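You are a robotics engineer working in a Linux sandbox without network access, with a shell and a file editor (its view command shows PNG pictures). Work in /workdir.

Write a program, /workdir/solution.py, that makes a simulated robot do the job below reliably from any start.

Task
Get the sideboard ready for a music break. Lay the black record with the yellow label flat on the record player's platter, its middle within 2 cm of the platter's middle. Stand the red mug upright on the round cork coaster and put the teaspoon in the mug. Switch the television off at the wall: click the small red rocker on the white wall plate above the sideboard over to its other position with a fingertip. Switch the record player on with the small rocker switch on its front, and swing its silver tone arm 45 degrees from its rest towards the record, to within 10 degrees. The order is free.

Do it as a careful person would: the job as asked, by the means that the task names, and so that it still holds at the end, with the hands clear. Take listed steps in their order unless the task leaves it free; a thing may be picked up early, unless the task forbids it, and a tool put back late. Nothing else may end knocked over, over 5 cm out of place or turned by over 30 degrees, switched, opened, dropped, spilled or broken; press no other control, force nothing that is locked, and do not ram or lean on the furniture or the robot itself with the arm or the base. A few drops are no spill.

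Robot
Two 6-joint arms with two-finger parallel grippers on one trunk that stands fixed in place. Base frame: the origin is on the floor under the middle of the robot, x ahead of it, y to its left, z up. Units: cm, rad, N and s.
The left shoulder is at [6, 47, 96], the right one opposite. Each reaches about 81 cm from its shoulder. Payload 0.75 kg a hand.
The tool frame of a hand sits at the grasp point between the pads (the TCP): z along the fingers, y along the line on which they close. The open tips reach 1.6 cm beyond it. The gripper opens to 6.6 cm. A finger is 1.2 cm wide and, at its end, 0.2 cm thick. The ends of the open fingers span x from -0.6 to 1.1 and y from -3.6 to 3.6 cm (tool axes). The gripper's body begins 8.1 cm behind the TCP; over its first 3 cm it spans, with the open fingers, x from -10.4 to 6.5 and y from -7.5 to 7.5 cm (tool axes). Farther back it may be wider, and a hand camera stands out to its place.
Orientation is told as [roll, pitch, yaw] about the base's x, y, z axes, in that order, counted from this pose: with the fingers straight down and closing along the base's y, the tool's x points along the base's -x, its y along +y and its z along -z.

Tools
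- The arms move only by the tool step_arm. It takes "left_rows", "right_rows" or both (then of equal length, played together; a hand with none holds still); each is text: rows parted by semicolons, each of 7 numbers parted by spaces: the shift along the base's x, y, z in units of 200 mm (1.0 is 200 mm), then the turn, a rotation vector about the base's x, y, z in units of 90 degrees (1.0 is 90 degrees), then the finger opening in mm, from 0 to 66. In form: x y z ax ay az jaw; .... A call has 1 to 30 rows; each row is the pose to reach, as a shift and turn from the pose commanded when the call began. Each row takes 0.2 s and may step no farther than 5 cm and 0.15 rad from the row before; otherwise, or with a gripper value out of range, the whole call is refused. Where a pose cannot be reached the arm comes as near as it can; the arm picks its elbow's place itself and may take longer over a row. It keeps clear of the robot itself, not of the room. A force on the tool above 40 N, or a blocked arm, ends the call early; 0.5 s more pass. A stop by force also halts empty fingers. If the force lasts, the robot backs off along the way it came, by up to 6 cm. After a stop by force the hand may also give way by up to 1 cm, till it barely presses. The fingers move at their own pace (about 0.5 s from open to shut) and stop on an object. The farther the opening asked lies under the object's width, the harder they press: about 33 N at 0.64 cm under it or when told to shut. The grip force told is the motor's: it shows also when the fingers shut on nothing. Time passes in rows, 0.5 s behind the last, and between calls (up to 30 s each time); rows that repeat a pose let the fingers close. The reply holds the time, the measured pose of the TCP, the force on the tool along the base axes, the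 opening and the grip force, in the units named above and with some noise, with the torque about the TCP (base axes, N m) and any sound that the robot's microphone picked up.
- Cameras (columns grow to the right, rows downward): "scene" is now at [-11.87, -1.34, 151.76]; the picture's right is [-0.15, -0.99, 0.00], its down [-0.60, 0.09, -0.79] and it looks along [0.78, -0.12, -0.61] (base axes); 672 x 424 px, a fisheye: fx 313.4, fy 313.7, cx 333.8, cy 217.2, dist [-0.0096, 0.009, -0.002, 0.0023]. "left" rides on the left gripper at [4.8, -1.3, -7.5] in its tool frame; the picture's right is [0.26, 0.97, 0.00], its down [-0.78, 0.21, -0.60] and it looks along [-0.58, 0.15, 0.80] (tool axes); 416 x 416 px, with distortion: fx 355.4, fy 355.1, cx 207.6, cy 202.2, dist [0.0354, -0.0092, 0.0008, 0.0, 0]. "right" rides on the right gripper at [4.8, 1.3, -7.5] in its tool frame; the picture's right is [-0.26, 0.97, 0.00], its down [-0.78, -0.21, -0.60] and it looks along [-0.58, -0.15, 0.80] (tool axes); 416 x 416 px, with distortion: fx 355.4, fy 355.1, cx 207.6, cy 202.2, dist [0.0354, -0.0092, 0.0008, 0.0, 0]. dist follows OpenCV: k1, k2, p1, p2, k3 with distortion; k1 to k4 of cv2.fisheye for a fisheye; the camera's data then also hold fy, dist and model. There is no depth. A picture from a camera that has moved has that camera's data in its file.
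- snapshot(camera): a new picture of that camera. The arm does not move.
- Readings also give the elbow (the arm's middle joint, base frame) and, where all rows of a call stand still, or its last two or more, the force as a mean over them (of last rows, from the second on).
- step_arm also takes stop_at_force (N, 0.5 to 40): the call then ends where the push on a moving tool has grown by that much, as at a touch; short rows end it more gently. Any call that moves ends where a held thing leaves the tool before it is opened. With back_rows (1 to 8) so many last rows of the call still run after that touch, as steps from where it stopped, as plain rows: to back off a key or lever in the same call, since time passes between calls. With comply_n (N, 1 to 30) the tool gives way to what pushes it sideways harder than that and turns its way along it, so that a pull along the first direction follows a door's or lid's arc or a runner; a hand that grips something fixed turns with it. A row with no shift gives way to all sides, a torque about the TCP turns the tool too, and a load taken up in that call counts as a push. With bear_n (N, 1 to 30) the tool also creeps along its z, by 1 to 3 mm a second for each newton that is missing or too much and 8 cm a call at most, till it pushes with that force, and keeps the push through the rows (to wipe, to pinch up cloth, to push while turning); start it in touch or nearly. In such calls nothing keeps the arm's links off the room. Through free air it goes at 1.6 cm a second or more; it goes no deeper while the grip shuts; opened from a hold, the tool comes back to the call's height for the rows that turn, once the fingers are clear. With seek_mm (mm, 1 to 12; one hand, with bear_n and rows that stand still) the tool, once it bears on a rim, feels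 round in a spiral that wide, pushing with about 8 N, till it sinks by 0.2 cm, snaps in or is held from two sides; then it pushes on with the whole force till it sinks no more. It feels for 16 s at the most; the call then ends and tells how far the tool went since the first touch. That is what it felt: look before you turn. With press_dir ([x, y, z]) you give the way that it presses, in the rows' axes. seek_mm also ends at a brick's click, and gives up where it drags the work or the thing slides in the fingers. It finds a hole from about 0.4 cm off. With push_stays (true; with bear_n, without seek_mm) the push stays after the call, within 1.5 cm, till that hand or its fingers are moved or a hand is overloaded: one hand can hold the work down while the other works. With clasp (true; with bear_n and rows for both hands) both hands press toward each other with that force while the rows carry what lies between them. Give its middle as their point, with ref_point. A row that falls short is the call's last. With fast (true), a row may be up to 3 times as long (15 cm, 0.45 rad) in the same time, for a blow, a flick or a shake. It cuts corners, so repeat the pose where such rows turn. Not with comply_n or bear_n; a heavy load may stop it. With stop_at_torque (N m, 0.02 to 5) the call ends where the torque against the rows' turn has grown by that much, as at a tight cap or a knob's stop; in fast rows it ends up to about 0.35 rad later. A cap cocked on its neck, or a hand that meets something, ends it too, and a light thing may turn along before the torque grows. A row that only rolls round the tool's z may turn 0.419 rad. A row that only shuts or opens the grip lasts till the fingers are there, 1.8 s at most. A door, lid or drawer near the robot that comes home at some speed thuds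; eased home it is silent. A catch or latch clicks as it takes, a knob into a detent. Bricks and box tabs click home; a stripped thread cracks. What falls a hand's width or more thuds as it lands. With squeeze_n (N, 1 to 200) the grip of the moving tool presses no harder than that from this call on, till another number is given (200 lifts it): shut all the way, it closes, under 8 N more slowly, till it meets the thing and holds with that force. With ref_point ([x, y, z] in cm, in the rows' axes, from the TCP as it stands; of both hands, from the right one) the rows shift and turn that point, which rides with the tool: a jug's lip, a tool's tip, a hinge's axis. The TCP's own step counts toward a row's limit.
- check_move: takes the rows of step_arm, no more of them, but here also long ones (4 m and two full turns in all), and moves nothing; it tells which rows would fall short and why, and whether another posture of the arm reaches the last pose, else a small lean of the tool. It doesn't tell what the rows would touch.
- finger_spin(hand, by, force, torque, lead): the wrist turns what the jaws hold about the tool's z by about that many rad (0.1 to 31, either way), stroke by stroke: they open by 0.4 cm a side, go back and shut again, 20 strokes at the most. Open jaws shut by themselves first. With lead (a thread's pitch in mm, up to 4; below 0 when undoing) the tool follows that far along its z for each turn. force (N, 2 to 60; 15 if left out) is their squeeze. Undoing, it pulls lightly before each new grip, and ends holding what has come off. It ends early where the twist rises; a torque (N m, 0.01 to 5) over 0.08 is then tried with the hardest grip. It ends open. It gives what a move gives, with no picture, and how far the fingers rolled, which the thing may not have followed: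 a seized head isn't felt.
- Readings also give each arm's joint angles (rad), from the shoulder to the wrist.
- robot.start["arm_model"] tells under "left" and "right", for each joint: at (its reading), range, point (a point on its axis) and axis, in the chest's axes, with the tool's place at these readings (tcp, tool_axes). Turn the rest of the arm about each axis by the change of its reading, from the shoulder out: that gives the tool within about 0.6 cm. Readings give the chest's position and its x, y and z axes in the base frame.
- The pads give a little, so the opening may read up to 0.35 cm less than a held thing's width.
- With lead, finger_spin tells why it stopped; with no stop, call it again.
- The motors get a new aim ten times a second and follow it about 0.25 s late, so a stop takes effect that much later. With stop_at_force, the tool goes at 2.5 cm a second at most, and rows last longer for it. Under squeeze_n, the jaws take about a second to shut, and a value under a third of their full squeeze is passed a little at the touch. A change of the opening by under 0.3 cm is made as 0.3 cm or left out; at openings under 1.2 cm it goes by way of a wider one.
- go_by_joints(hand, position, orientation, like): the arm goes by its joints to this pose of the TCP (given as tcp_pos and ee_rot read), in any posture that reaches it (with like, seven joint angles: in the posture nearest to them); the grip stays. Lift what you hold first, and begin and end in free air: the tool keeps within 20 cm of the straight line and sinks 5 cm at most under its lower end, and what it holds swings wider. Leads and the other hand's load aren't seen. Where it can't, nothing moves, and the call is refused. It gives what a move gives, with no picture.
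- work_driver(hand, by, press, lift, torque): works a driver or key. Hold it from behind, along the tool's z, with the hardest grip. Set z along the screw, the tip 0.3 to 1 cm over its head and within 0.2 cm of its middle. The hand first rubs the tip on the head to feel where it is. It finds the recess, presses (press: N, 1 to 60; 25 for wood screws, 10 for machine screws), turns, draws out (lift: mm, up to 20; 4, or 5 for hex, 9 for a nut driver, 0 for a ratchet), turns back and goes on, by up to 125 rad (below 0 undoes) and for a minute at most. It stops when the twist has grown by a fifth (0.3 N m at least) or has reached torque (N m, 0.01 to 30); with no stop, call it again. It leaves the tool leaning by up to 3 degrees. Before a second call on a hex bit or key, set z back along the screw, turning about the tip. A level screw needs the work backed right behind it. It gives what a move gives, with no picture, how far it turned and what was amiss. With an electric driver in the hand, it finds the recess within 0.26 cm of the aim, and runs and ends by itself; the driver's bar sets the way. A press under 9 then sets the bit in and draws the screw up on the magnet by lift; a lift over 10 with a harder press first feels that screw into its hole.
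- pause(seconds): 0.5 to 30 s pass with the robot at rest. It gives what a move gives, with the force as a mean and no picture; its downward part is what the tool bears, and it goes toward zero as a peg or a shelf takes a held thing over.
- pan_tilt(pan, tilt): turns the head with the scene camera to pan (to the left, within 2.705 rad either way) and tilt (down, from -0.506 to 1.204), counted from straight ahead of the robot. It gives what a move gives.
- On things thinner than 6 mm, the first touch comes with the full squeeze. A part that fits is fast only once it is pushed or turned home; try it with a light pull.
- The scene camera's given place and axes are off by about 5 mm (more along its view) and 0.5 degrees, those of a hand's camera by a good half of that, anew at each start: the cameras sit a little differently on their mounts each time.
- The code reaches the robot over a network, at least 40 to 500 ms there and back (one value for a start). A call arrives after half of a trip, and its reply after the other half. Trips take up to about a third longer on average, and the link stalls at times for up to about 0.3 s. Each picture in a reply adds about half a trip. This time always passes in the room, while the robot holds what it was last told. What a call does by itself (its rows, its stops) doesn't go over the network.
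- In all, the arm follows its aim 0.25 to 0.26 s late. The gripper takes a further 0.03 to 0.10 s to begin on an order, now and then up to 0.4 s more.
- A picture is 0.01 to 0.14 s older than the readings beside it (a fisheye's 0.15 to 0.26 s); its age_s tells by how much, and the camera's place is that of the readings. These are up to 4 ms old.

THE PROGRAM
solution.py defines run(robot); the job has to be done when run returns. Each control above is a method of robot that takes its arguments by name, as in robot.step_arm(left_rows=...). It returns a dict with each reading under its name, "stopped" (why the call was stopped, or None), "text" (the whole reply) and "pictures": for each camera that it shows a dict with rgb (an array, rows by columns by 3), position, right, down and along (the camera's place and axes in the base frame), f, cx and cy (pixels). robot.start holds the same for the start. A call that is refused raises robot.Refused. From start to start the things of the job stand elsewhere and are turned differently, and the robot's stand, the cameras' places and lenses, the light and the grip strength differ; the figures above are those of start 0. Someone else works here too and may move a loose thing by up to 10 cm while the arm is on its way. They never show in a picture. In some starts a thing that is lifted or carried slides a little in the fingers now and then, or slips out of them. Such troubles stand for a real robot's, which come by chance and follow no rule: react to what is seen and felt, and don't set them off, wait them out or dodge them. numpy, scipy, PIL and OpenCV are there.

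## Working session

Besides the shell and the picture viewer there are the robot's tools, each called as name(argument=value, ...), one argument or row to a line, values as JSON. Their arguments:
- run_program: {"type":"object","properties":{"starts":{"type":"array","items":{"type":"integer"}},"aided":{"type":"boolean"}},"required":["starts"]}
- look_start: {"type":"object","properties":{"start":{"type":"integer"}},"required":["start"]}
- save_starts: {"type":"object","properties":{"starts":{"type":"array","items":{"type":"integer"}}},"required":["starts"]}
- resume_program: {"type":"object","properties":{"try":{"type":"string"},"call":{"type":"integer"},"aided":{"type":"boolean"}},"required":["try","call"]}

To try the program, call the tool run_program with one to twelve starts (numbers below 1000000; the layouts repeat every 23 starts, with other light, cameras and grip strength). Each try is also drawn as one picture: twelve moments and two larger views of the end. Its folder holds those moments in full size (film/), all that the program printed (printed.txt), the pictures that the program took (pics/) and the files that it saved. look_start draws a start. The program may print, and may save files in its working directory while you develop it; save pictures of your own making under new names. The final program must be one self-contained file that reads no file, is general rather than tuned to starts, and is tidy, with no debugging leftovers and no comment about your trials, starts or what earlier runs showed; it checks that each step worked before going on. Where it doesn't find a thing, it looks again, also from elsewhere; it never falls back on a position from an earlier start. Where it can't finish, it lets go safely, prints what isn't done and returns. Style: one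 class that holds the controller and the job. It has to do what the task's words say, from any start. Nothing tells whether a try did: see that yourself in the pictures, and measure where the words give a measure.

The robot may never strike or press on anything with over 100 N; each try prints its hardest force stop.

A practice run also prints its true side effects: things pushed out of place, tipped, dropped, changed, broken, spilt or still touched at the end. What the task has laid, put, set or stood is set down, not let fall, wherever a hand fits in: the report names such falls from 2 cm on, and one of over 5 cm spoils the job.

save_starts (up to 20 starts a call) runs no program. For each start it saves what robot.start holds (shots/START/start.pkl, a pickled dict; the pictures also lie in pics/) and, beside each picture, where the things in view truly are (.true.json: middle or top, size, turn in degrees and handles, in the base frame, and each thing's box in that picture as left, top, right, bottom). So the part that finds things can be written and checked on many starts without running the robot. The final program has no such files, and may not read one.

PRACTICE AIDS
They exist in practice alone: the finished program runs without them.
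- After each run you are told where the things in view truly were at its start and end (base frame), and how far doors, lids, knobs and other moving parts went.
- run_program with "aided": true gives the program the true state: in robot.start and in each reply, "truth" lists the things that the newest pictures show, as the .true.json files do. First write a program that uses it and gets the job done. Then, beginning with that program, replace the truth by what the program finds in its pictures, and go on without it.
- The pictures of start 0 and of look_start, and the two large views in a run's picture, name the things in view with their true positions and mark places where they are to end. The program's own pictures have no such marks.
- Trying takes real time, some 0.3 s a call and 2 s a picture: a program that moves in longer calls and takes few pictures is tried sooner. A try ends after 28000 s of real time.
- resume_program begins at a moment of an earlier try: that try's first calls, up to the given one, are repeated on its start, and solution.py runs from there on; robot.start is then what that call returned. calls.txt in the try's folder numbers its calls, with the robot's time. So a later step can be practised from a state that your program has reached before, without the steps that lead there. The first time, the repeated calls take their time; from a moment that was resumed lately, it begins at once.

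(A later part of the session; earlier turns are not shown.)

```bash
cd /workdir/dev; cat a_head.py
```

```text
"""Gets the sideboard ready for a music break.

The head camera finds the things. Outlines matched in every picture feed one Kalman filter
that holds the things' places and the errors of the arms and cameras. Each step is planned
with that model, looked at from close by, done and checked. Units: cm, rad, N.
"""
import itertools

import cv2
import numpy as np
from scipy import ndimage
from scipy.spatial import ConvexHull
from scipy.spatial.transform import Rotation

DEG = np.pi / 180
HANDS = ('right', 'left')
UP = np.array([0., 0., 1.])
BOARD = 69.0                    # height of the sideboard; the filter corrects the robot's stand


# ---------------------------------------------------------------- poses

def frame(shift=(0, 0, 0), turn=(0, 0, 0)):
    """The 4 x 4 pose with this shift and rotation vector."""
    pose = np.eye(4)
    pose[:3, :3] = cv2.Rodrigues(np.array(turn, float))[0]
    pose[:3, 3] = shift
    return pose


def spin(axis, angle):
    """A turn about the x (0), y (1) or z (2) axis."""
    pose, i, j = np.eye(4), (axis + 1) % 3, (axis + 2) % 3
    pose[i, i] = pose[j, j] = np.cos(angle)
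    pose[j, i], pose[i, j] = np.sin(angle), -np.sin(angle)
    return pose


def inverse(pose):
    out = np.eye(4)
    out[:3, :3] = pose[:3, :3].T
    out[:3, 3] = -out[:3, :3] @ pose[:3, 3]
    return out


def apply(pose, points):
    return np.asarray(points, float) @ pose[:3, :3].T + pose[:3, 3]


def turn_of(pose):
    return Rotation.from_matrix(pose[:3, :3]).as_rotvec()


def yaw_of(pose):
    return np.arctan2(pose[1, 0], pose[0, 0])


def lean_of(pose):
    return np.arccos(np.clip(pose[2, 2], -1, 1))


def wrap(angle):
    return (angle + np.pi) % (2 * np.pi) - np.pi


def unit(vectors):
    return vectors / (np.linalg.norm(vectors, axis=-1, keepdims=True) + 1e-12)


def raised(pose, height):
    return frame(height * UP) @ pose


def backed(pose, distance):
    return pose @ frame((0, 0, -distance))


def pointing(place, azimuth, tilt, roll=0.0):
    """A tool pose: fingers tilted from straight down toward the azimuth, then rolled."""
    return frame(place) @ spin(2, azimuth) @ spin(1, np.pi - tilt) @ spin(2, roll)


def line(start, end, step=1.0):
    """Poses after start up to end, at most step cm and step times 3 degrees apart."""
    shift, turn = end[:3, 3] - start[:3, 3], turn_of(inverse(start) @ end)
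    count = int(max(np.linalg.norm(shift), np.linalg.norm(turn) / (3 * DEG)) / step) + 1
    return [frame(shift * part) @ start @ frame(turn=turn * part)
            for part in np.arange(1, count + 1) / count]


# ---------------------------------------------------------------- the arms

SHOULDER = {'right': np.array([6., -47., 96.]), 'left': np.array([6., 47., 96.])}
JOINT_SIGN = {'right': np.ones(6), 'left': np.array([-1., 1, 1, -1, 1, -1])}
UPPER_ARM, FOREARM, WRIST_TO_TCP = np.array([5.955, 0., 30.]), 30.0, 20.0
JOINT_LOW = np.array([-3.054, -1.815, 0.035, -3.054, -1.833, -3.054])
JOINT_HIGH = np.array([3.054, 1.222, 3.107, 3.054, 2.199, 3.054])
JOINT_LAG = np.array([0.17, 0.85, 0.5, 0.25, 0.28, 0.27]) * DEG     # by friction
PLAY = np.array([0.2] * 3 + [0.3 * DEG] * 3)                        # of a tool, from pose to pose
JOINT_SAG = np.array([0, 1.2, 0.37, 0, 0, 0]) * DEG                 # by weight
WIDE = 6.6                                                          # the jaws fully open
PARKED = {'right': np.array([-0.4, -0.6, 2.0, 0, 1.3, 0]), 'left': np.array([0.3, -0.6, 2.0, 0, 1.3, 0])}
FLANGE = frame((WRIST_TO_TCP, 0, 0), (0, np.pi / 2, 0))


def links(hand, joints):
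    """Poses of the elbow, the wrist and the tool."""
    elbow = frame(SHOULDER[hand]) @ spin(2, joints[0]) @ spin(1, joints[1]) @ frame(UPPER_ARM)
    wrist = elbow @ spin(1, joints[2] - np.pi / 2) @ frame((FOREARM, 0, 0))
    return elbow, wrist, wrist @ spin(0, joints[3]) @ spin(1, joints[4]) @ spin(0, joints[5]) @ FLANGE


def postures(hand, pose):
    """Joint angles that give this tool pose, with the wrist bent either way."""
    wrist = pose[:3, 3] - WRIST_TO_TCP * pose[:3, 2] - SHOULDER[hand]
    span, upper = np.linalg.norm(wrist), np.linalg.norm(UPPER_ARM)
    if not 5 < span < upper + FOREARM - 0.3:
        return []
    crank = np.arctan2(UPPER_ARM[0], UPPER_ARM[2])
    waist = np.arctan2(wrist[1], wrist[0])
    shoulder = (np.arccos(wrist[2] / span) - crank
                - np.arccos((upper ** 2 + span ** 2 - FOREARM ** 2) / (2 * upper * span)))
    elbow = np.pi + crank - np.arccos((upper ** 2 + FOREARM ** 2 - span ** 2) / (2 * upper * FOREARM))
    rest = (spin(2, waist) @ spin(1, shoulder + elbow - np.pi / 2)).T[:3, :3] @ pose[:3, :3] @ FLANGE[:3, :3].T
    return [np.array([waist, shoulder, elbow, np.arctan2(side * rest[1, 0], -side * rest[2, 0]),
                      side * np.arccos(np.clip(rest[0, 0], -1, 1)),
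                      np.arctan2(side * rest[0, 1], side * rest[0, 2])]) for side in (1, -1)]


def comfort(joints):
    """1 for an easy posture, less near a joint's end, a straight wrist or a stretched elbow."""
    to_end = np.minimum(joints - JOINT_LOW, JOINT_HIGH - joints) / (0.3, 0.1, 0.3, 0.3, 0.25, 0.3)
    return min(1, *to_end, abs(joints[4]) / 0.5, (joints[2] - 0.3) / 0.6)


# ---------------------------------------------------------------- shapes

def ring(radius, z, x=0.0, y=0.0, count=40):
    angles = np.arange(count) * 2 * np.pi / count
    return np.c_[x + radius * np.cos(angles), y + radius * np.sin(angles), np.full(count, z)]


def drum(radius, low, high, x=0.0, y=0.0):
    return np.vstack([ring(radius, low, x, y), ring(radius, high, x, y)])


def block(xs, ys, zs):
    return np.array(list(itertools.product(xs, ys, zs)), float)


def part(corners, cue=None, above=-np.inf):
    """A convex piece of a thing. Its outline is matched by the cue, above the given height."""
    planes = None
    if np.ptp(corners[:, 2]) > 0:
        planes = np.unique(ConvexHull(corners).equations.round(5), axis=0)
    return {'corners': corners, 'planes': planes, 'cue': cue, 'above': above}


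def finger(side, opening, sections):
    """Corners of a finger's cross sections, in the tool frame."""
    return np.array([[x, side * (opening / 2 + y), z]
                     for z, back, front, thick in sections for x in (back, front) for y in (0, thick)])


def hand_points(opening):
    """Points on a gripper's surface, in the tool frame."""
    sections = np.vstack([FINGER, (FINGER[1:] + FINGER[:-1]) / 2])
    return np.vstack([GRIPPER_BODY, finger(1, opening, sections), finger(-1, opening, sections)])


def hull_points(name, pose):
    """Some corners of a thing at this pose."""
    return apply(pose, np.vstack([piece['corners'][::1 + len(piece['corners']) // 30] for piece in SHAPES[name]]))


def gap(obstacles, points):
    """The least distance from the points to the solids; below zero inside one."""
    planes, firsts = obstacles
    return np.maximum.reduceat(points @ planes[:, :3].T + planes[:, 3], firsts, axis=1).min()


def spots(inside, reach=18.0):
    """The cells of a thing's own plan that lie inside a shape."""
    x, y = np.meshgrid(*[np.arange(-reach, reach + 0.01, CELL / 2)] * 2)
    return np.c_[x.ravel(), y.ravel()][inside(x, y).ravel()]


def disc(outer, inner=0.0):
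    return spots(lambda x, y: (np.hypot(x, y) <= outer) & (np.hypot(x, y) >= inner))


def oblong(half_x, half_y):
    return spots(lambda x, y: (abs(x) <= half_x) & (abs(y) <= half_y))


# A finger's cross sections: z, least x, greatest x, thickness.
FINGER = np.array([[1.6, -0.49, 0.48, 0.24], [0.0, -0.7, 0.87, 0.7], [-2.0, -0.96, 1.37, 1.27],
                   [-3.7, -1.9, 2.0, 2.1], [-5.4, -3.2, 3.2, 3.5], [-8.1, -3.3, 3.3, 3.8]])
GRIPPER_BODY = np.vstack([block((-3, 3), np.linspace(-7.5, 7.5, 7), (-8.1, -11)),
                          block((4.5, 6.5), (-2.5, 2.5), (-7.3, -10)),
                          block((-6.5, -10.4), (-2.4, 2.4), (-10, -14.5)),
                          *[ring(3.6, z, count=8) for z in (-13, -16.5, -20, -23)]])

# Each thing has its origin under its middle; rockers and the tone arm have theirs at the pivot.
RECORD_RADIUS, MUG_RADIUS, MUG_HEIGHT, COASTER_HEIGHT, SPOON_END = 8.6, 4.0, 9.0, 0.6, 6.5
PLATTER = np.array([0., 4., 7.4])                   # middle of its top, on the player
TONE_PIVOT, TONE_PIN = np.array([8.5, -12., 8.]), np.array([-15.5, 0., 2.3])
PLAYER_ROCKER, ROCKER_THROW = np.array([-13.4, -12., 3.4]), 12 * DEG
ROCKER_SIZE = {'wall rocker': (0.5, 0.8, 1.3), 'player rocker': (0.5, 0.8, 1.15)}   # half sizes
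SHAPES = {
    'player': [part(block((-13, 13), (-17, 17), (0, 5.85)), 'dark', 5.0),
               part(drum(7.0, 5.85, 7.35, *PLATTER[:2])),
               part(ring(6.76, PLATTER[2], *PLATTER[:2]), 'dark')],
    'tone arm': [part(block((-16.9, 2.9), (-0.75, 0.75), (0, 1.3))),
                 part(block((-1.6, 1.6), (-1.6, 1.6), (-2.2, 1.3))),
                 part(drum(0.45, 1.3, 3.3, TONE_PIN[0]))],
    'record': [part(drum(RECORD_RADIUS, 0, 0.2), 'dark'), part(ring(4.0, 0.22), 'yellow')],
    'jar': [part(drum(4.2, -9, -0.1))],
    'mug': [part(np.vstack([ring(3.4, 0), drum(MUG_RADIUS, 0.9, MUG_HEIGHT)]), 'red', 0.8), part(ring(3.7, MUG_HEIGHT - 0.1), 'white'),
            part(block((4, 7.3), (-0.7, 0.7), (2, 7.8)))],
    'coaster': [part(drum(4.7, 0, COASTER_HEIGHT - 0.35)), part(ring(4.78, 0.3), 'seam')],
    'spoon': [part(np.vstack([block([-SPOON_END], (-0.65, 0.65), (0, 0.25)),
                              block([2.8], (-0.27, 0.27), (0, 0.25))]), 'metal'),
              part(np.vstack([ring(1, 0.6) * (1.85, 1.25, 1), [[0, 0, 0]]]) + (4.7, 0, 0), 'metal')],
    'radio': [part(block((-7, 6), (-13.5, 13.5), (0, 14.5))), part(block((0, 5.5), (-13, 0), (14, 35)))],
    'wall plate': [part(block((0.3, 3), (-4.3, 4.3), (-4.3, 4.3))),
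                   part(block((-0.7, 9), (-150, 150), (-60, -6))),       # plugs and cables
                   part(block((0.5, 9), (-150, 150), (-6, 60))),
                   part(block((-7, 9), (-150, 150), (11.5, 99)))],       # television
    **{name: [part(block((-x, x), (-y, y), (-z, z)), 'red' if name == 'wall rocker' else 'white')]
       for name, (x, y, z) in ROCKER_SIZE.items()},
    'room': [part(block((25, 150), (-150, 150), (0, BOARD))),
             part(block((-60, 19), (-70, 70), (0, 85))),                 # the robot's own trunk
             part(block((-60, 2), (-25, 25), (0, 170))),
             *[part(block((-60, 150), (76 * side, 150 * side), (0, 170))) for side in (1, -1)]]}
LANDMARKS = ('player', 'player rocker', 'wall rocker', 'record')

# Colour weights under which a part is brighter than what lies around it.
CUES = {'dark': (-0.3, -0.5, -0.2), 'seam': (-0.3, -0.5, -0.2), 'yellow': (0.6, 0.6, -0.6),
        'white': (0, 0.3, 0.7), 'red': (1, -1.55, 0), 'metal': (-1, 0, 1)}

# Seen from above: the yaws to try, and patches of (colour, height, cells, share that is enough).
CELL = 0.5
PLAN = np.stack(np.meshgrid(np.arange(22, 95, CELL), np.arange(-100, 70, CELL), indexing='ij'), -1)
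PATTERNS = {
    'player': (np.arange(-24, 25, 3), [('brown', 5.8, oblong(13, 17), 1), ('brown', 0.5, oblong(13, 17), 1)]),
    'radio': (np.arange(-30, 31, 6), [('green', 14, oblong(5.5, 13), 1), ('pale', 1, oblong(5.5, 13), 1)]),
    'record': ([0], [('yellow', 0.2, disc(3.8), 1), ('black', 0.2, disc(8.2, 4.4), 0.8)]),
    'mug': ([0], [('white', 9, disc(3.5), 1), ('covered', 1, disc(3.9), 1), ('red', 3, disc(6), 0.1)]),
    'coaster': ([0], [('cork', 0.5, disc(4.6), 1), ('wood', 0.5, disc(6.3, 5), 0.7)]),
    'spoon': (np.arange(0, 360, 7.5), [
        ('metal', 0.3, spots(lambda x, y: (abs(x + 1.9) < 4.6) & (abs(y) < 0.3)), 1),
        ('metal', 0.5, spots(lambda x, y: np.hypot((x - 4.7) / 1.8, y / 1.2) < 1), 1),
        ('bare', 0, spots(lambda x, y: (abs(x + 2.3) < 4.4) & (abs(y - 1.6) < 0.4)), 0.9),
        ('bare', 0, spots(lambda x, y: (abs(x + 2.3) < 4.4) & (abs(y + 1.6) < 0.4)), 0.9),
        ('bare', 0, spots(lambda x, y: (abs(np.hypot(x - 4.7, y) - 2.9) < 0.3) & (x > 4)), 0.8)])}


# ---------------------------------------------------------------- how things are taken and set down

TIP = 1.6                       # from the grasp point to the fingertips
RECORD_BITE = 2.2               # how far the fingertips reach in over the record's rim
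RECORD_SHORT = 4.0
MUG_FLOOR = 0.7
TOP_OF = {'coaster': COASTER_HEIGHT, 'free spot': 0.0}
HANDLE_LINE = np.array([[r, 0, z] for r, z in ((4.9, 7.3), (5.4, 7.3), (5.9, 7.1), (6.4, 6.6), (6.7, 5.8), (6.7, 4.5))])
TONE_GOAL = 45 * DEG
ALL_ROUND = [(0, 0)] + list(itertools.product(range(-120, 121, 30), (15, 30, 45)))     # azimuth, tilt
ASIDE = list(itertools.product((-55, -45, 45, 55), (60, 75, 90)))
GOES_TO = {'record': 'player', 'mug': 'coaster', 'spoon': 'mug'}
JAWS_TO_TAKE = {'record': 4.0, 'mug': 3.6, 'spoon': 3.2}
JAWS_TO_LEAVE = {'record': 1.8, 'mug': 3.4, 'spoon': 2.6}
HELD_WIDTH = {'record': (-1, 0.6), 'mug': (0.15, 1.9), 'spoon': (0.45, 1.6)}


def grasps(name):
    """Ways to take a thing, as (liking, tool poses from a look to the grip), in its own frame."""
    if name == 'record':
        for azimuth, pitch, roll in itertools.product(np.arange(-90, 91, 10) * DEG, (3, 7, 12), (90, -90)):
            grip = pointing((RECORD_BITE - TIP - RECORD_RADIUS, 0, 0.3 + 0.08 * pitch), 0, (90 - pitch) * DEG, roll * DEG)
            yield -0.08 * pitch, [spin(2, azimuth) @ frame(shift) @ grip for shift in ((-6, 0, 3), (-3.7, 0, 0), (0, 0, 0))]
    elif name == 'mug':
        for around, side, tilt in itertools.product(np.arange(45, 316, 15) * DEG, (1, -1), (10, 22, 34, 46)):
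            for roll in (0, np.pi):
                grip = spin(2, around) @ pointing((MUG_RADIUS - 0.35, 0, MUG_HEIGHT - 1.4), side * 90 * DEG, tilt * DEG, roll)
                yield -0.012 * tilt, [raised(backed(grip, 4), 3), raised(backed(grip, 1.5), 2.5), grip]
    else:
        for tilt, roll in itertools.product(np.array([0, 12, 24, 36, -12, -24, -36]) * DEG, (0, np.pi)):
            grip = backed(pointing((2.4 - SPOON_END, 0, 0.5 * abs(np.sin(tilt)) - 0.1), 0, tilt, roll), TIP)
            yield -abs(tilt), [raised(backed(grip, 4), 1), raised(grip, 1.5), grip]


def in_hand(name, grip):
    """A thing's pose in the tool frame, once the fingers have shut at this pose in its own frame."""
    if name == 'record':
        side = np.sign(grip[2, 1]) * 90 * DEG
        grip = pointing((*grip[:2, 3], 0.1), np.arctan2(grip[1, 2], grip[0, 2]), 90 * DEG, side)
    return inverse(grip)


def placings(name, held, support):
    """Ways to set a thing down, as (liking, tool poses from above to the end), in its support's frame.

    The record lands far side first, a little short of the platter's middle where the fingers
    have room, and then lies down flat between the giving fingers.
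    """
    grip = inverse(held)
    if support == 'player':
        from_rim = frame((RECORD_RADIUS, 0, 0)) @ spin(2, -np.arctan2(grip[1, 2], grip[0, 2])) @ grip
        for azimuth, pitch in itertools.product(np.arange(-60, 61, 5) * DEG, (26, 32, 38)):
            middle = PLATTER - RECORD_SHORT * spin(2, 0.7 * azimuth)[:3, 0]
            rim = frame(middle) @ spin(2, azimuth) @ frame((-RECORD_RADIUS, 0, 0))
            yield -0.03 * pitch, [raised(rim, height) @ spin(1, angle * DEG) @ from_rim
                                  for height, angle in ((8.5, 12), (5.5, 17), (0.9, pitch))]
    elif support == 'mug':
        for azimuth, slope in itertools.product(np.arange(0, 360, 15) * DEG, np.array([72, 84, 96, 108]) * DEG):
            bowl = spin(2, azimuth) @ frame((2.5 * np.cos(slope), 0, MUG_FLOOR + 0.3)) @ spin(1, slope)
            yield abs(np.cos(slope)), [raised(bowl, height) @ frame((-SPOON_END, 0, -0.4)) @ grip for height in (11, 5, 0)]
    else:
        for yaw in np.arange(0, 360, 15) * DEG:
            yield 0, [frame((0, 0, TOP_OF[support] + height)) @ spin(2, yaw) @ grip for height in (4.5, 1.2, -0.2)]


# ---------------------------------------------------------------- pictures

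def project(picture, points):
    """Pixels of points given in the camera's own frame."""
    k = picture['dist']
    x, y, z = np.moveaxis(points, -1, 0)
    if picture['model'] == 'fisheye':
        off = np.hypot(x, y) + 1e-12
        angle = np.arctan2(off, z)
        scale = angle * np.polyval([k[3], k[2], k[1], k[0], 1], angle ** 2) / off
        u, v = x * scale, y * scale
    else:
        x, y = x / np.maximum(z, 1e-3), y / np.maximum(z, 1e-3)
        off = np.minimum(x * x + y * y, 2.0)
        scale = np.polyval([k[4], k[1], k[0], 1], off)
        u = x * scale + 2 * k[2] * x * y + k[3] * (off + 2 * x * x)
        v = y * scale + 2 * k[3] * x * y + k[2] * (off + 2 * y * y)
    return np.stack([picture['cx'] + picture['f'] * u, picture['cy'] + picture['fy'] * v], -1)


def ray_of(picture, pixel):
    """The direction, in the camera's own frame, that shows at this pixel."""
    ray = UP.copy()
    for _ in range(30):
        ray[:2] += (pixel - project(picture, ray)) / picture['f']
    return unit(ray)


def camera_of(picture):
    """The camera's pose as the robot reads it."""
    pose = frame(picture['position'])
    pose[:3, :3] = Rotation.from_matrix(np.array([picture[k] for k in ('right', 'down', 'along')]).T).as_matrix()
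    return pose


def sample(image, pixels, outside=0.0):
    return ndimage.map_coordinates(image, [pixels[..., 1], pixels[..., 0]], order=1, cval=outside)


def colour_classes(rgb):
    """How much each pixel looks like each material, measured against the sideboard's wood."""
    red, green, blue = np.moveaxis(rgb, -1, 0)
    traits = [rgb.mean(-1), (red - green) / (red + green + 10), (green - blue) / (green + blue + 10),
              (green - blue) / np.maximum(red - blue, 5)]
    oak = (traits[0] > 40) & (abs(traits[1] - 0.2) < 0.07) & (abs(traits[2] - 0.37) < 0.13)
    usual = [np.median(t[oak]) for t in traits] if oak.sum() > 500 else [70, 0.2, 0.36, 0.5]
    light, redness, yellowness, hue = traits[0] / usual[0], *[t - u for t, u in zip(traits[1:], usual[1:])]
    bare = (light > 0.45) & (abs(redness) < 0.07) & (abs(yellowness) < 0.11)
    cork = bare * np.clip(-hue / 0.045, 0, 1)
    pale = (light > 0.75) & (redness < -0.08) & (yellowness < -0.17)
    leaf = pale & (redness < -0.205) & (yellowness > -0.3)
    ruby = (redness > 0.12) & (light > 0.15) & (hue < -0.3)
    classes = {'bare': bare, 'wood': bare - cork, 'cork': cork, 'pale': pale, 'green': leaf,
               'white': pale & ~leaf, 'red': ruby, 'covered': ~bare, 'black': light < 0.35,
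               'brown': (light < 0.55) & (redness > -0.03),
               'yellow': (yellowness > 0.13) & (light > 0.9), 'metal': np.clip(-yellowness / 0.16 - 0.15, 0, 1) * (redness < 0.03)}
    return {name: image.astype(np.float32) for name, image in classes.items()}


def outline(corners, eye, spacing):
    """Points along a convex part's silhouette and its direction there; spacing is an angle."""
    rays = corners - eye
    axis = unit(unit(rays).mean(0))
    across = unit(np.cross(axis, np.eye(3)[np.argmin(abs(axis))]))
    if (rays @ axis).min() < 0.5:
        return np.zeros((0, 3)), np.zeros((0, 3))
    flat = np.c_[rays @ across, rays @ np.cross(axis, across)] / (rays @ axis)[:, None]
    order = cv2.convexHull(flat.astype(np.float32), returnPoints=False).ravel()
    loop = np.r_[order, order[0]]
    walked = np.r_[0, np.cumsum(np.linalg.norm(np.diff(flat[loop], axis=0), axis=1))]
    count = int(np.clip(walked[-1] / spacing, 20, 70))
    at = np.interp((np.arange(count) + 0.5) * walked[-1] / count, walked, np.arange(len(loop)))
    first, along = corners[loop[at.astype(int)]], np.diff(corners[loop], axis=0)[at.astype(int)]
    return first + along * (at % 1)[:, None], unit(along)


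def hidden_by(planes, points, eye, margin):
    """Which points a convex solid, grown by the margin, hides from the eye."""
    start = points @ planes[:, :3].T + planes[:, 3] - margin
    slope = (eye - points) @ planes[:, :3].T + 1e-9
    enter = np.where(slope < 0, -start / slope, -np.inf).max(1)
    leave = np.where(slope > 0, -start / slope, np.inf).min(1)
    return (enter < leave) & (enter > 0) & (enter < 1)


def edge_offsets(view, cues, pixels, normals, window):
    """How far along each normal the best edge lies, and whether there is one."""
    steps = np.arange(-window - 3, window + 3.01, 0.5)
    spread = np.stack([-normals[:, 1], normals[:, 0]], 1)[:, None] * np.array([-1.2, 0, 1.2])[:, None]
    lines = pixels[:, None, None] + spread[:, :, None] + steps[:, None] * normals[:, None, None]
    strength = np.zeros((len(pixels), len(steps) - 12))
    for cue in set(cues):
        value = sample(view['cues'][cue], lines[cues == cue]).mean(1)
        if cue == 'seam':
            strength[cues == cue] = 1.5 * (value[:, 6:-6] - np.maximum(value[:, :-12], value[:, 12:]))
        else:
            strength[cues == cue] = value[:, 4:-8] - value[:, 8:-4]
    steps = steps[6:-6]
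    free = sample(view['free'], lines[:, 1, 6:-6]) > 0.99
    strength *= free | (cues == 'finger')[:, None]
    best = np.argmax(strength * np.exp(-0.5 * (steps / window) ** 2), 1)
    rows, inner = np.arange(len(best)), np.clip(best, 1, len(steps) - 2)
    before, peak, after = (strength[rows, inner + k] for k in (-1, 0, 1))
    offset = steps[inner] + np.clip(0.25 * (before - after) / (before - 2 * peak + after - 1e-9), -0.5, 0.5)
    return offset, (best == inner) & (peak > 0.07) & (before > 0) & (after > 0)
```

```bash
cd /workdir/dev; cat b_model.py
```

```text
class MusicBreak:
    """The controller and the job."""

    def __init__(self, robot):
        self.robot = robot
        self.joints, self.read, self.opening = {}, {}, {}
        self.nodes, self.slots = {}, {}         # name: (parent, pose on it); name: its errors' places
        self.errors, self.spread = np.zeros(0), np.zeros((0, 0))
        self.looked_from = {}
        self.take_readings(robot.start)
        self.put('room', np.eye(4), np.zeros(6))
        self.put('stand', np.eye(4), [0, 0, 1.0, 0, 0, 0])
        self.put('scene camera', np.eye(4), [0.6, 0.6, 1.0] + [0.6 * DEG] * 3, 'stand')
        for hand in HANDS:
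            self.doubt(hand + ' joints', np.array([0.7, 0.7, 0.7, 2.6, 2.6, 3.6]) * DEG)
            self.doubt(hand + ' base', [0.5] * 3 + [0.5 * DEG] * 3)
            self.doubt(hand + ' play', PLAY)
            mount = inverse(self.read[hand]) @ camera_of(robot.start['pictures'][hand])
            self.put(hand + ' camera', mount, [0.3] * 3 + [0.35 * DEG] * 3, hand)
        self.held, self.jaws = dict.fromkeys(HANDS), dict.fromkeys(HANDS, WIDE)
        self.heading, self.aim = dict.fromkeys(HANDS, np.zeros(6)), dict(self.joints)
        self.calibrated, self.tried_views, self.head = set(), {}, None

    # ------------------------------------------------------------ the model

    def take_readings(self, reply):
        self.reply = reply
        for hand in HANDS:
            self.joints[hand] = np.delete(reply[hand + '_joint angles'], 2) * JOINT_SIGN[hand]
            turn = Rotation.from_euler('xyz', reply[hand + '_ee_rot']).as_rotvec()
            self.read[hand] = frame(reply[hand + '_tcp_pos'], turn) @ spin(1, np.pi)
            self.opening[hand] = reply[hand + '_gripper_width']

    def doubt(self, name, sigma):
        """Starts six errors anew, with these standard deviations or this covariance."""
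        if name not in self.slots:
            self.slots[name] = slice(len(self.errors), len(self.errors) + 6)
            self.errors, self.spread = np.pad(self.errors, (0, 6)), np.pad(self.spread, (0, 6))
        slot = self.slots[name]
        self.errors[slot] = self.spread[slot] = self.spread[:, slot] = 0
        self.spread[slot, slot] = np.diag(np.square(sigma)) if np.ndim(sigma) == 1 else sigma

    def loosen(self, name, sigma):
        self.spread[self.slots[name], self.slots[name]] += np.diag(np.square(sigma))

    def put(self, name, pose, sigma, parent=None):
        self.nodes[name] = (parent, pose)
        self.doubt(name, sigma)

    def forget(self, name):
        for other in [other for other, (parent, _) in self.nodes.items() if name in (other, parent)]:
            del self.nodes[other]
            self.doubt(other, np.zeros(6))

    def arm_base(self, hand, errors):
        """Where the arm is truly mounted, against where the readings take it to be."""
        base = errors[self.slots[hand + ' base']]
        return self.pose('stand', errors) @ frame(SHOULDER[hand] + base[:3], base[3:]) @ frame(-SHOULDER[hand])

    def pose(self, name, errors=None):
        """The true pose of a thing, a camera or a hand."""
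        errors = self.errors if errors is None else errors
        if name in HANDS:
            joints, play = self.joints[name], errors[self.slots[name + ' play']]
            bent = links(name, joints + errors[self.slots[name + ' joints']])[2] @ inverse(links(name, joints)[2])
            return self.arm_base(name, errors) @ bent @ self.read[name] @ frame(play[:3], play[3:])
        parent, pose = self.nodes[name]
        own = errors[self.slots[name]]
        pose = pose @ frame(own[:3], own[3:])
        return pose if parent is None else self.pose(parent, errors) @ pose

    def place(self, name):
        return self.pose(name)[:3, 3]

    def solids(self, without=()):
        """Every solid part as (thing's name, its planes in the base frame)."""
        return [(name, piece['planes'] @ inverse(self.pose(name)))
                for name in self.nodes if name not in without
                for piece in SHAPES.get(name, ()) if piece['planes'] is not None]

    def visible(self, points, eye, owner, margin=0.25):
        seen = np.ones(len(points), bool)
        for name, planes in self.solids(without=(owner, 'room')):
            seen &= ~hidden_by(planes, points, eye, margin)
        return seen

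    # ------------------------------------------------------------ seeing

    def snapshot(self, eye):
        """Takes a picture and prepares it for matching."""
        picture = self.robot.snapshot(camera=eye)['pictures'][eye]
        rgb = cv2.GaussianBlur(picture['rgb'].astype(np.float32), (0, 0), 0.7)
        level = max(np.percentile(rgb.mean(-1), 75), 50)
        cues = {cue: rgb @ np.float32(weights) / level for cue, weights in CUES.items()}
        view = {'eye': eye, 'camera': eye + ' camera', 'picture': picture, 'rgb': rgb,
                'cues': {**cues, 'finger': cues['dark']}}
        if eye in HANDS:
            self.read[eye] = camera_of(picture) @ inverse(self.nodes[view['camera']][1])
            self.fade_play(eye)
        else:
            self.nodes['scene camera'] = ('stand', camera_of(picture))
        self.mask_hands(view)
        return view

    def fade_play(self, hand):
        """What was learnt of a hand's small errors holds only near the posture where it was seen."""
        moved = np.linalg.norm(self.joints[hand] - self.looked_from.get(hand, np.inf))
        kept, slot = np.exp(-moved / 0.8 - 0.03), self.slots[hand + ' play']
        self.errors[slot] *= kept
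        self.spread[slot] *= kept
        self.spread[:, slot] *= kept
        self.loosen(hand + ' play', PLAY * np.sqrt(1 - kept ** 2))
        self.looked_from[hand] = self.joints[hand]

    def mask_hands(self, view):
        """Marks where the robot's own fingers and arms cover the picture."""
        covered = np.zeros(view['rgb'].shape[:2], np.uint8)
        to_camera = inverse(self.pose(view['camera']))
        for hand in HANDS if view['eye'] == 'scene' else [view['eye']]:
            tool = self.pose(hand)
            pieces = [apply(tool, finger(side, self.opening[hand], FINGER[k:k + 2]))
                      for side in (1, -1) for k in range(4)]
            if view['eye'] == 'scene':
                elbow, wrist, _ = links(hand, self.joints[hand])
                cube = block((-3, 3), (-3, 3), (-3, 3))
                pieces += [apply(tool, GRIPPER_BODY), np.vstack([apply(elbow, cube), apply(wrist, cube)])]
            for corners in pieces:
                corners = apply(to_camera, corners)
                corners[:, 2] = np.maximum(corners[:, 2], 0.5)
                cv2.fillConvexPoly(covered, cv2.convexHull(project(view['picture'], corners).astype(np.int32)), 1)
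        view['free'] = np.zeros(covered.shape, np.float32)
        view['free'][3:-3, 3:-3] = 1 - cv2.dilate(covered, np.ones((9, 9)))[3:-3, 3:-3]

    def pixels(self, view, points):
        return project(view['picture'], apply(inverse(self.pose(view['camera'])), points))

    def outlines(self, view, names):
        """Unhidden outline points near the picture: (thing, cue, points, directions, middle) for each part."""
        eye, size = self.place(view['camera']), np.array(view['free'].shape[::-1])
        pieces = [(name, piece) for name in names for piece in SHAPES[name] if piece['cue']]
        if view['eye'] in HANDS and self.opening[view['eye']] > 6:
            pieces += [(view['eye'], part(finger(side, self.opening[view['eye']], FINGER[:3]), 'finger', -1.2))
                       for side in (1, -1)]
        found = []
        for name, piece in pieces:
            pose = self.pose(name)
            points, along = outline(piece['corners'], apply(inverse(pose), eye), 0.012)
            world = apply(pose, points)
            keep = (points[:, 2] >= piece['above']) & (abs(self.pixels(view, world) - size / 2) < size * 0.65).all(1)
            if name not in HANDS:
                keep &= self.visible(world, eye, name)
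            if keep.sum() >= 4:
                found.append((name, piece['cue'], points[keep], along[keep], piece['corners'].mean(0)))
        return found

    def drawn(self, view, outlines, errors, normals=False):
        """Where the outlines fall in the picture, and on request their outward normals."""
        to_camera = inverse(self.pose(view['camera'], errors))
        poses = {name: to_camera @ self.pose(name, errors) for name in {entry[0] for entry in outlines}}
        pixels = project(view['picture'], np.vstack([apply(poses[name], points) for name, _, points, _, _ in outlines]))
        if not normals:
            return pixels
        ahead, within = (project(view['picture'], np.vstack(points)) - pixels for points in zip(*[
            (apply(poses[name], points + 0.01 * along), apply(poses[name], points + 0.01 * (middle - points)))
            for name, _, points, along, middle in outlines]))
        across = unit(np.c_[ahead[:, 1], -ahead[:, 0]])
        return pixels, across * np.where((across * within).sum(1) > 0, -1, 1)[:, None]

    def linearise(self, view, names, root, guess):
        """The outlines at a guess, with the slopes of their pixels along the columns of root."""
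        prior, self.errors = self.errors, self.errors + root @ guess
        self.mask_hands(view)
        outlines, errors = self.outlines(view, names), self.errors
        self.errors = prior
        if not outlines:
            return None
        pixels = self.drawn(view, outlines, errors)
        slopes = np.stack([(self.drawn(view, outlines, errors + 0.01 * column) - pixels) / 0.01 for column in root.T], -1)
        owners, cues = (np.concatenate([[entry[k]] * len(entry[2]) for entry in outlines]) for k in (0, 1))
        sizes = np.concatenate([[len(entry[2])] * len(entry[2]) for entry in outlines])
        return outlines, slopes, owners, cues, sizes

    def rough_match(self, view, outlines, slopes, cues):
        """Tries a grid of guesses along the three ways in which the outlines are least certain."""
        pixels, normals = self.drawn(view, outlines, self.errors, normals=True)
        use = (cues != 'finger') & (cues != 'seam')
        if not use.any():
            return np.zeros(slopes.shape[2])
        blur = 1.5 if view['eye'] == 'scene' else 4.0
        _, sizes, ways = np.linalg.svd(slopes[use].reshape(-1, slopes.shape[2]), full_matrices=False)
        counts = np.minimum(3 * sizes[:3] / np.sqrt(use.sum()) / blur, [16, 16, 4]).astype(int)
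        guesses = block(*[np.arange(-n, n + 1) * 3 / max(n, 1) for n in counts]) @ ways[:3]
        score = -0.3 * (guesses ** 2).sum(1)
        size = np.array(view['free'].shape[::-1])
        for cue in set(cues[use]):
            soft, rows = cv2.GaussianBlur(view['cues'][cue], (0, 0), blur), cues == cue
            slope = np.dstack(np.gradient(soft)[::-1]) * (2.5 * blur * view['free'])[..., None]
            at = np.clip(np.rint(pixels[rows] + np.einsum('nij,gj->gni', slopes[rows], guesses)), 0, size - 1).astype(int)
            score += np.clip(-(slope[at[..., 1], at[..., 0]] * normals[rows]).sum(-1) / 0.3, -0.5, 1).sum(1)
        return guesses[np.argmax(score)]

    def match(self, view, names):
        """Fits the model to a picture: the new errors, their spread, and each thing's share of good points."""
        values, vectors = np.linalg.eigh(self.spread)
        root = vectors[:, values > 1e-11] * np.sqrt(values[values > 1e-11])
        guess = np.zeros(root.shape[1])
        model = self.linearise(view, names, root, guess)
        if model is not None:
            guess = self.rough_match(view, model[0], model[1], model[3])
        for windows in ((6, 4), (3, 2, 2)) if view['eye'] == 'scene' else ((16, 11, 7), (5, 3, 3)):
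            model = self.linearise(view, names, root, guess)
            if model is None:
                return self.errors, self.spread, {}
            outlines, slopes, owners, cues, sizes = model
            for window in windows:
                pixels, normals = self.drawn(view, outlines, self.errors + root @ guess, normals=True)
                offsets, there = edge_offsets(view, cues, pixels, normals, window)
                rows = np.einsum('ni,nij->nj', normals, slopes)
                wanted, left = offsets + rows @ guess, offsets
                for _ in range(4):
                    weights = there * np.minimum(1, 12 / sizes) / (1 + (3 * left / window) ** 2) / (window / 4) ** 2
                    knowledge = np.eye(len(guess)) + rows.T @ (weights[:, None] * rows)
                    guess = np.linalg.solve(knowledge, rows.T @ (weights * wanted))
                    left = wanted - rows @ guess
        good = there & (abs(left) < (0.9 if view['eye'] == 'scene' else 1.8))
        free = sample(view['free'], pixels) > 0.99
        shares = {name: good[free & (owners == name)].mean() for name in names if (free & (owners == name)).sum() >= 8}
        view['fit'] = (pixels, good, free, cues, owners, left, normals, guess @ guess)
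        if guess @ guess > 45:
            shares = {name: min(share, 0.49) - (name not in LANDMARKS[:3]) for name, share in shares.items()}
        return self.errors + root @ guess, root @ np.linalg.solve(knowledge, root.T), shares

    def learn(self, view, names=LANDMARKS):
        """Takes in the things that a picture confirms and returns their names."""
        names = [name for name in dict.fromkeys(names) if name in self.nodes]
        while names:
            errors, spread, shares = self.match(view, names)
            view['shares'] = {**view.get('shares', {}), **shares}
            if not shares:
                break
            worst = min(shares, key=shares.get)
            if shares[worst] >= 0.5:
                self.errors, self.spread = errors, (spread + spread.T) / 2
                return set(shares)
            names = [name for name in shares if name != worst]
        return set()

    def look(self, eye, *names):
        return self.learn(self.snapshot(eye), LANDMARKS + names)

    def overhead(self, view, colour, height):
        """A colour class as a plan of the level at this height."""
        if 'classes' not in view:
            view['classes'] = colour_classes(view['rgb'])
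        pixels = self.pixels(view, np.dstack([PLAN, np.full(PLAN.shape[:2], height)]))
        return cv2.remap(view['classes'][colour] * view['free'], pixels.astype(np.float32), None, cv2.INTER_LINEAR)

    def candidates(self, view, name, height=BOARD):
        """The few poses at which a picture looks most like the thing, as (score, pose), best first."""
        yaws, patches = PATTERNS[name]
        plans = [self.overhead(view, colour, height + above) for colour, above, _, _ in patches]
        scores = np.ones((len(yaws),) + PLAN.shape[:2], np.float32)
        for score, yaw in zip(scores, yaws):
            for plan, (_, _, cells, enough) in zip(plans, patches):
                cells = np.rint(cells @ spin(2, yaw * DEG)[:2, :2].T / CELL).astype(int)
                reach = abs(cells).max()
                kernel = np.zeros((2 * reach + 1,) * 2, np.float32)
                np.add.at(kernel, tuple((cells + reach).T), 1 / len(cells))
                score *= np.clip(cv2.filter2D(plan, -1, kernel, borderType=cv2.BORDER_CONSTANT) / enough, 0, 1)
        found = []
        while len(found) < 3 and scores.max() > 0.12:
            k, i, j = np.unravel_index(np.argmax(scores), scores.shape)
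            found.append((scores.max(), frame((*PLAN[i, j], height)) @ spin(2, yaws[k] * DEG)))
            scores[:, np.linalg.norm(PLAN - PLAN[i, j], axis=-1) < 6] = 0
        return found

    def along_sight(self, view, place, sigma):
        """The covariance of a place that is known across the line of sight and little along it."""
        sight = np.r_[unit(place - self.place(view['camera'])), 0, 0, 0]
        return np.diag([0.5, 0.5, 0.5, 0, 0, 0]) + sigma ** 2 * np.outer(sight, sight)

    def find(self, view, name):
        """Searches a whole picture for a thing and enters it in the model."""
        self.forget(name)
        if name == 'wall plate':
            return self.find_wall_plate(view)
        levels = (0, 3, 6, 7.5, 9, 12) if name == 'record' else (0,)
        found = [entry for level in levels for entry in self.candidates(view, name, BOARD + level)]
        for score, pose in sorted(found, key=lambda entry: -entry[0])[:3]:
            turns = 5 * DEG * (name in ('player', 'spoon'))
            sigma = self.along_sight(view, pose[:3, 3], 4) if name == 'record' else [1, 1, 0, 0, 0, turns]
            self.put(name, pose, sigma)
            if name == 'mug' and 'coaster' in self.nodes and self.miss('mug') < 3:
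                self.put(name, raised(pose, COASTER_HEIGHT), sigma)
            view.setdefault('scores', {})[name] = score
            faint = name == 'radio' or (name in ('coaster', 'mug', 'spoon') and view['eye'] == 'scene')
            if score > 0.15 if faint else name in self.learn(view, [name]):
                return True
        self.forget(name)
        return False

    def find_wall_plate(self, view):
        """The wall rocker is a small red spot amid white, on the wall behind the sideboard."""
        depth = np.nonzero(self.overhead(view, 'bare', BOARD).sum(1) * CELL > 15)[0]
        count, labels = cv2.connectedComponents(view['classes']['red'].astype(np.uint8))
        camera = self.pose(view['camera'])
        for label in range(1, count if len(depth) else 0):
            sight = camera[:3, :3] @ ray_of(view['picture'], np.argwhere(labels == label).mean(0)[::-1])
            place = camera[:3, 3] + sight * (PLAN[depth[-1], 0, 0] - 2 - camera[0, 3]) / sight[0]
            around = self.pixels(view, place + ring(3.0, 0)[:, [2, 0, 1]])
            if place[2] > BOARD + 12 and sample(view['classes']['pale'], around).mean() > 0.85:
                self.put('wall plate', frame(place), self.along_sight(view, place, 2))
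                self.put('wall rocker', np.eye(4), [0, 0, 0, 0, ROCKER_THROW, 0], 'wall plate')
                if self.learn(view, ['wall rocker']):
                    return True
        self.forget('wall plate')
        return False
```

```bash
cd /workdir/dev; cat c_move.py
```

```text
    # ------------------------------------------------------------ planning

    def tool_at(self, hand, joints):
        """True poses of the wrist's root and the tool at these joint readings."""
        base, play = self.arm_base(hand, self.errors), self.errors[self.slots[hand + ' play']]
        elbow, wrist, tool = links(hand, joints + self.errors[self.slots[hand + ' joints']])
        return base @ elbow, base @ wrist, base @ tool @ frame(play[:3], play[3:])

    def joints_for(self, hand, pose, near=None):
        """The joint readings that give a true tool pose: all of them, or the one nearest to near."""
        play = self.errors[self.slots[hand + ' play']]
        pose = inverse(self.arm_base(hand, self.errors)) @ pose @ inverse(frame(play[:3], play[3:]))
        found = [wrap(joints - self.errors[self.slots[hand + ' joints']]) for joints in postures(hand, pose)]
        found = [joints for joints in found if (joints > JOINT_LOW).all() and (joints < JOINT_HIGH).all()]
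        if near is None:
            return found
        return min(found, key=lambda joints: abs(joints - near).sum(), default=None)

    def obstacles(self, without=()):
        """All planes of the standing solids, and the row at which each solid begins."""
        carried = [name for name, (parent, _) in self.nodes.items() if parent in HANDS]
        planes = [planes for _, planes in self.solids([*without, *carried])]
        return np.vstack(planes), np.cumsum([0] + [len(p) for p in planes[:-1]])

    def load_of(self, hand):
        """Points of what a hand carries, in its tool frame."""
        name = self.held[hand]
        return hull_points(name, inverse(self.pose(hand)) @ self.pose(name)) if name else np.zeros((0, 3))

    def clearance(self, hand, joints, obstacles, body):
        """How far the forearm and the points that ride on the tool keep from the obstacles."""
        elbow, wrist, tool = self.tool_at(hand, joints)
        forearm = np.linspace(elbow[:3, 3], wrist[:3, 3], 6)[1:]
        return min(gap(obstacles, apply(tool, body)), gap(obstacles, forearm) - 4.5)

    def rate(self, hand, stroke, obstacles, body, least=0.5):
        """Rates a straight stroke through some poses: (score, joints along it), or None if it can't be done."""
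        best = None
        for joints in self.joints_for(hand, stroke[0]):
            path = [joints]
            for pose in stroke[1:]:
                joints = self.joints_for(hand, pose, joints)
                if joints is None or abs(joints - path[-1]).max() > 0.9:
                    break
                path.append(joints)
            else:
                score = min(map(comfort, path)) - 0.05 * abs(path[0][[3, 5]]).sum()
                if min(map(comfort, path)) > 0.4 and (best is None or score > best[0]):
                    best = score, path
        if best is None:
            return None
        room = min(self.clearance(hand, joints, obstacles, body) for joints in best[1])
        return (best[0] + min(room - least, 2.5) / 2, best[1]) if room >= least else None

    def way_is_clear(self, hand, start, goal, obstacles, body):
        """Whether the arm may go straight by its joints; near the ends it may be as close as they are."""
        path = np.linspace(start, goal, int(abs(goal - start) @ [16, 16, 12, 4, 6, 4]) + 3)
        tools = np.array([self.tool_at(hand, joints)[2] for joints in path])
        if self.held[hand] in ('mug', 'record'):
            upright = (inverse(self.pose(hand)) @ self.pose(self.held[hand]))[:3, 2]
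            if (tools[:, 2, :3] @ upright).min() < np.cos(42 * DEG):
                return False
        room = np.array([self.clearance(hand, joints, obstacles, body) for joints in path])
        needed = [room[end] - 0.5 + 0.1 * np.linalg.norm(tools[:, :3, 3] - tools[end, :3, 3], axis=1) for end in (0, -1)]
        return (room >= np.minimum(3.0, np.minimum(*needed))).all()

    def routes(self, hand, goal):
        """Clear ways to a posture, as lists of postures, the short ones first."""
        start, obstacles = self.joints[hand], self.obstacles()
        body = np.vstack([hand_points(self.opening[hand]), self.load_of(hand)])
        stops = [start, goal]
        for end, (rise, inward) in itertools.product((start, goal), ((6, 0), (12, 5), (20, 12), (8, 14))):
            pose = self.tool_at(hand, end)[2]
            pose[:3, 3] += rise * UP + inward * unit((SHOULDER[hand] - pose[:3, 3]) * (1, 1, 0))
            stops.append(self.joints_for(hand, pose, end))
        stops += [(a + b) / 2 - (0, 0.15, 0, 0, 0, 0) for a, b in zip(stops[2:6], stops[6:]) if a is not None and b is not None]
        for share in (0.25, 0.5, 0.75):
            between = line(raised(self.pose(hand), 8), raised(self.tool_at(hand, goal)[2], 8))
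            stops += self.joints_for(hand, between[int(share * len(between))])
        stops = stops[:2] + [q for q in stops[2:] + [PARKED[hand]]
                             if q is not None and self.clearance(hand, q, obstacles, body) > 3]
        ways = [(0, *middle, 1) for count in range(4) for middle in itertools.permutations(range(2, len(stops)), count)]
        cost = np.array([[0.6 + np.linalg.norm((a - b) * (2, 2, 2, 1, 1, 1)) for b in stops] for a in stops])
        clear = {}
        for way in sorted(ways, key=lambda way: cost[way[:-1], way[1:]].sum()):
            legs = list(zip(way, way[1:]))
            if all(clear.get(leg, True) for leg in legs):
                for a, b in legs:
                    if (a, b) not in clear:
                        clear[a, b] = self.way_is_clear(hand, stops[a], stops[b], obstacles, body)
                if all(clear[leg] for leg in legs):
                    yield [stops[k] for k in way[1:]]

    def viewpoints(self, hand, target, distance, sights, owner, least=4.0):
        """Rated postures from which a hand's camera sees a point above the fingertips.

        sights are the (azimuth, tilt) pairs along which it may look.
        """
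        obstacles, body = self.obstacles(), hand_points(WIDE)
        to_tool = inverse(self.nodes[hand + ' camera'][1] @ spin(0, 11 * DEG))
        found = []
        for azimuth, tilt in sights:
            camera = backed(pointing(target, azimuth * DEG, tilt * DEG), distance)
            if self.visible(np.array([target]), camera[:3, 3], owner, 1.5)[0]:
                for roll in np.arange(0, 360, 30) * DEG:
                    rated = self.rate(hand, [camera @ spin(2, roll) @ to_tool], obstacles, body, least)
                    found += [(rated[0] - 0.004 * tilt, rated[1][0])] if rated else []
        return found

    # ------------------------------------------------------------ moving

    def command(self, call, **arguments):
        reply = getattr(self.robot, call)(**arguments)
        self.take_readings(reply)
        return reply

    def note_motion(self, hand, heading):
        """Friction keeps each joint behind its aim, on the side from which it came."""
        self.heading[hand] = heading
        self.aim[hand] = self.joints[hand] + JOINT_LAG * heading

    def go_by_joints(self, hand, goal):
        """One straight leg in joint space, halved where the tool would swing far off the line."""
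        start = self.joints[hand]
        track = np.array([links(hand, joints)[2][:3, 3] for joints in np.linspace(start, goal, 13)])
        if (np.linalg.norm(track - np.linspace(track[0], track[-1], 13), axis=1).max() > 15
                or track[:, 2].min() < min(track[[0, -1], 2]) - 3.5):
            self.go_by_joints(hand, (start + goal) / 2)
            return self.go_by_joints(hand, goal)
        heading = np.clip(self.heading[hand] + (goal - start) / (0.1 * DEG), -1, 1)
        aim = np.clip(goal + JOINT_LAG * heading - JOINT_SAG, JOINT_LOW, JOINT_HIGH)
        pose = links(hand, aim)[2] @ spin(1, np.pi)
        reply = self.command('go_by_joints', hand=hand, position=pose[:3, 3].tolist(),
                             orientation=Rotation.from_matrix(pose[:3, :3]).as_euler('xyz').tolist(),
                             like=np.insert(aim * JOINT_SIGN[hand], 2, 0).tolist())
        self.note_motion(hand, heading)
        if reply['stopped']:
            raise RuntimeError(f"the {hand} arm was stopped on its way ({reply['stopped']})")

    def travel(self, hand, goal):
        """Takes an arm through free air to a posture."""
        for _ in range(4):
            if abs(goal - self.joints[hand]).max() < 2 * DEG:
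                return
            for route in itertools.islice(self.routes(hand, goal), 6):
                before = self.joints[hand]
                try:
                    for posture in route:
                        self.go_by_joints(hand, posture)
                    return
                except self.robot.Refused:
                    if abs(before - self.joints[hand]).max() > DEG:
                        break
            else:
                break
        raise RuntimeError(f'the {hand} arm finds no clear way')

    def glide(self, hand, *goals, step=1.0, **options):
        """Moves a tool along straight lines through true poses; returns how far short of the last it ends."""
        poses = [self.pose(hand)]
        for goal in goals:
            poses += line(poses[-1], goal, step)
        joints, heading = self.joints_for(hand, poses[0], self.joints[hand]), self.heading[hand]
        joints, aims = self.joints[hand] if joints is None else joints, [links(hand, self.aim[hand])[2]]
        for pose in poses[1:]:
            wanted = self.joints_for(hand, pose, joints)
            if wanted is None or abs(wanted - joints).max() > 0.8:
                raise RuntimeError(f'the {hand} arm cannot follow its line')
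            joints, heading = wanted, np.clip(heading + (wanted - joints) / (0.1 * DEG), -1, 1)
            aims += line(aims[-1], links(hand, joints + JOINT_LAG * heading)[2], 2.5)
        for first in range(0, len(aims) - 1, 30):
            rows = [[*(aim[:3, 3] - aims[first][:3, 3]) / 20, *turn_of(aim @ inverse(aims[first])) / (90 * DEG),
                     10 * self.jaws[hand]] for aim in aims[first + 1:first + 31]]
            text = '; '.join(' '.join(f'{value:.5f}' for value in row) for row in rows)
            stopped = self.command('step_arm', **{hand + '_rows': text}, **options)['stopped']
            if stopped:
                break
        self.note_motion(hand, heading)
        if stopped and 'stop_at_force' not in options:
            raise RuntimeError(f'the {hand} arm was stopped ({stopped})')
        return np.linalg.norm(self.place(hand) - goals[-1][:3, 3])

    def settle(self, hand, *goals, within=0.15):
        """Glides to a pose in free air and corrects what friction and sag leave over."""
        short = self.glide(hand, *goals)
        for _ in range(3):
            if short > within:
                short = self.glide(hand, goals[-1])

    def set_jaws(self, hand, opening, squeeze=200):
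        if opening != self.jaws[hand]:
            self.jaws[hand] = opening
            self.command('step_arm', **{hand + '_rows': f'0 0 0 0 0 0 {10 * opening:.1f}'}, squeeze_n=squeeze)

    def park(self, hand):
        self.travel(hand, PARKED[hand])
```

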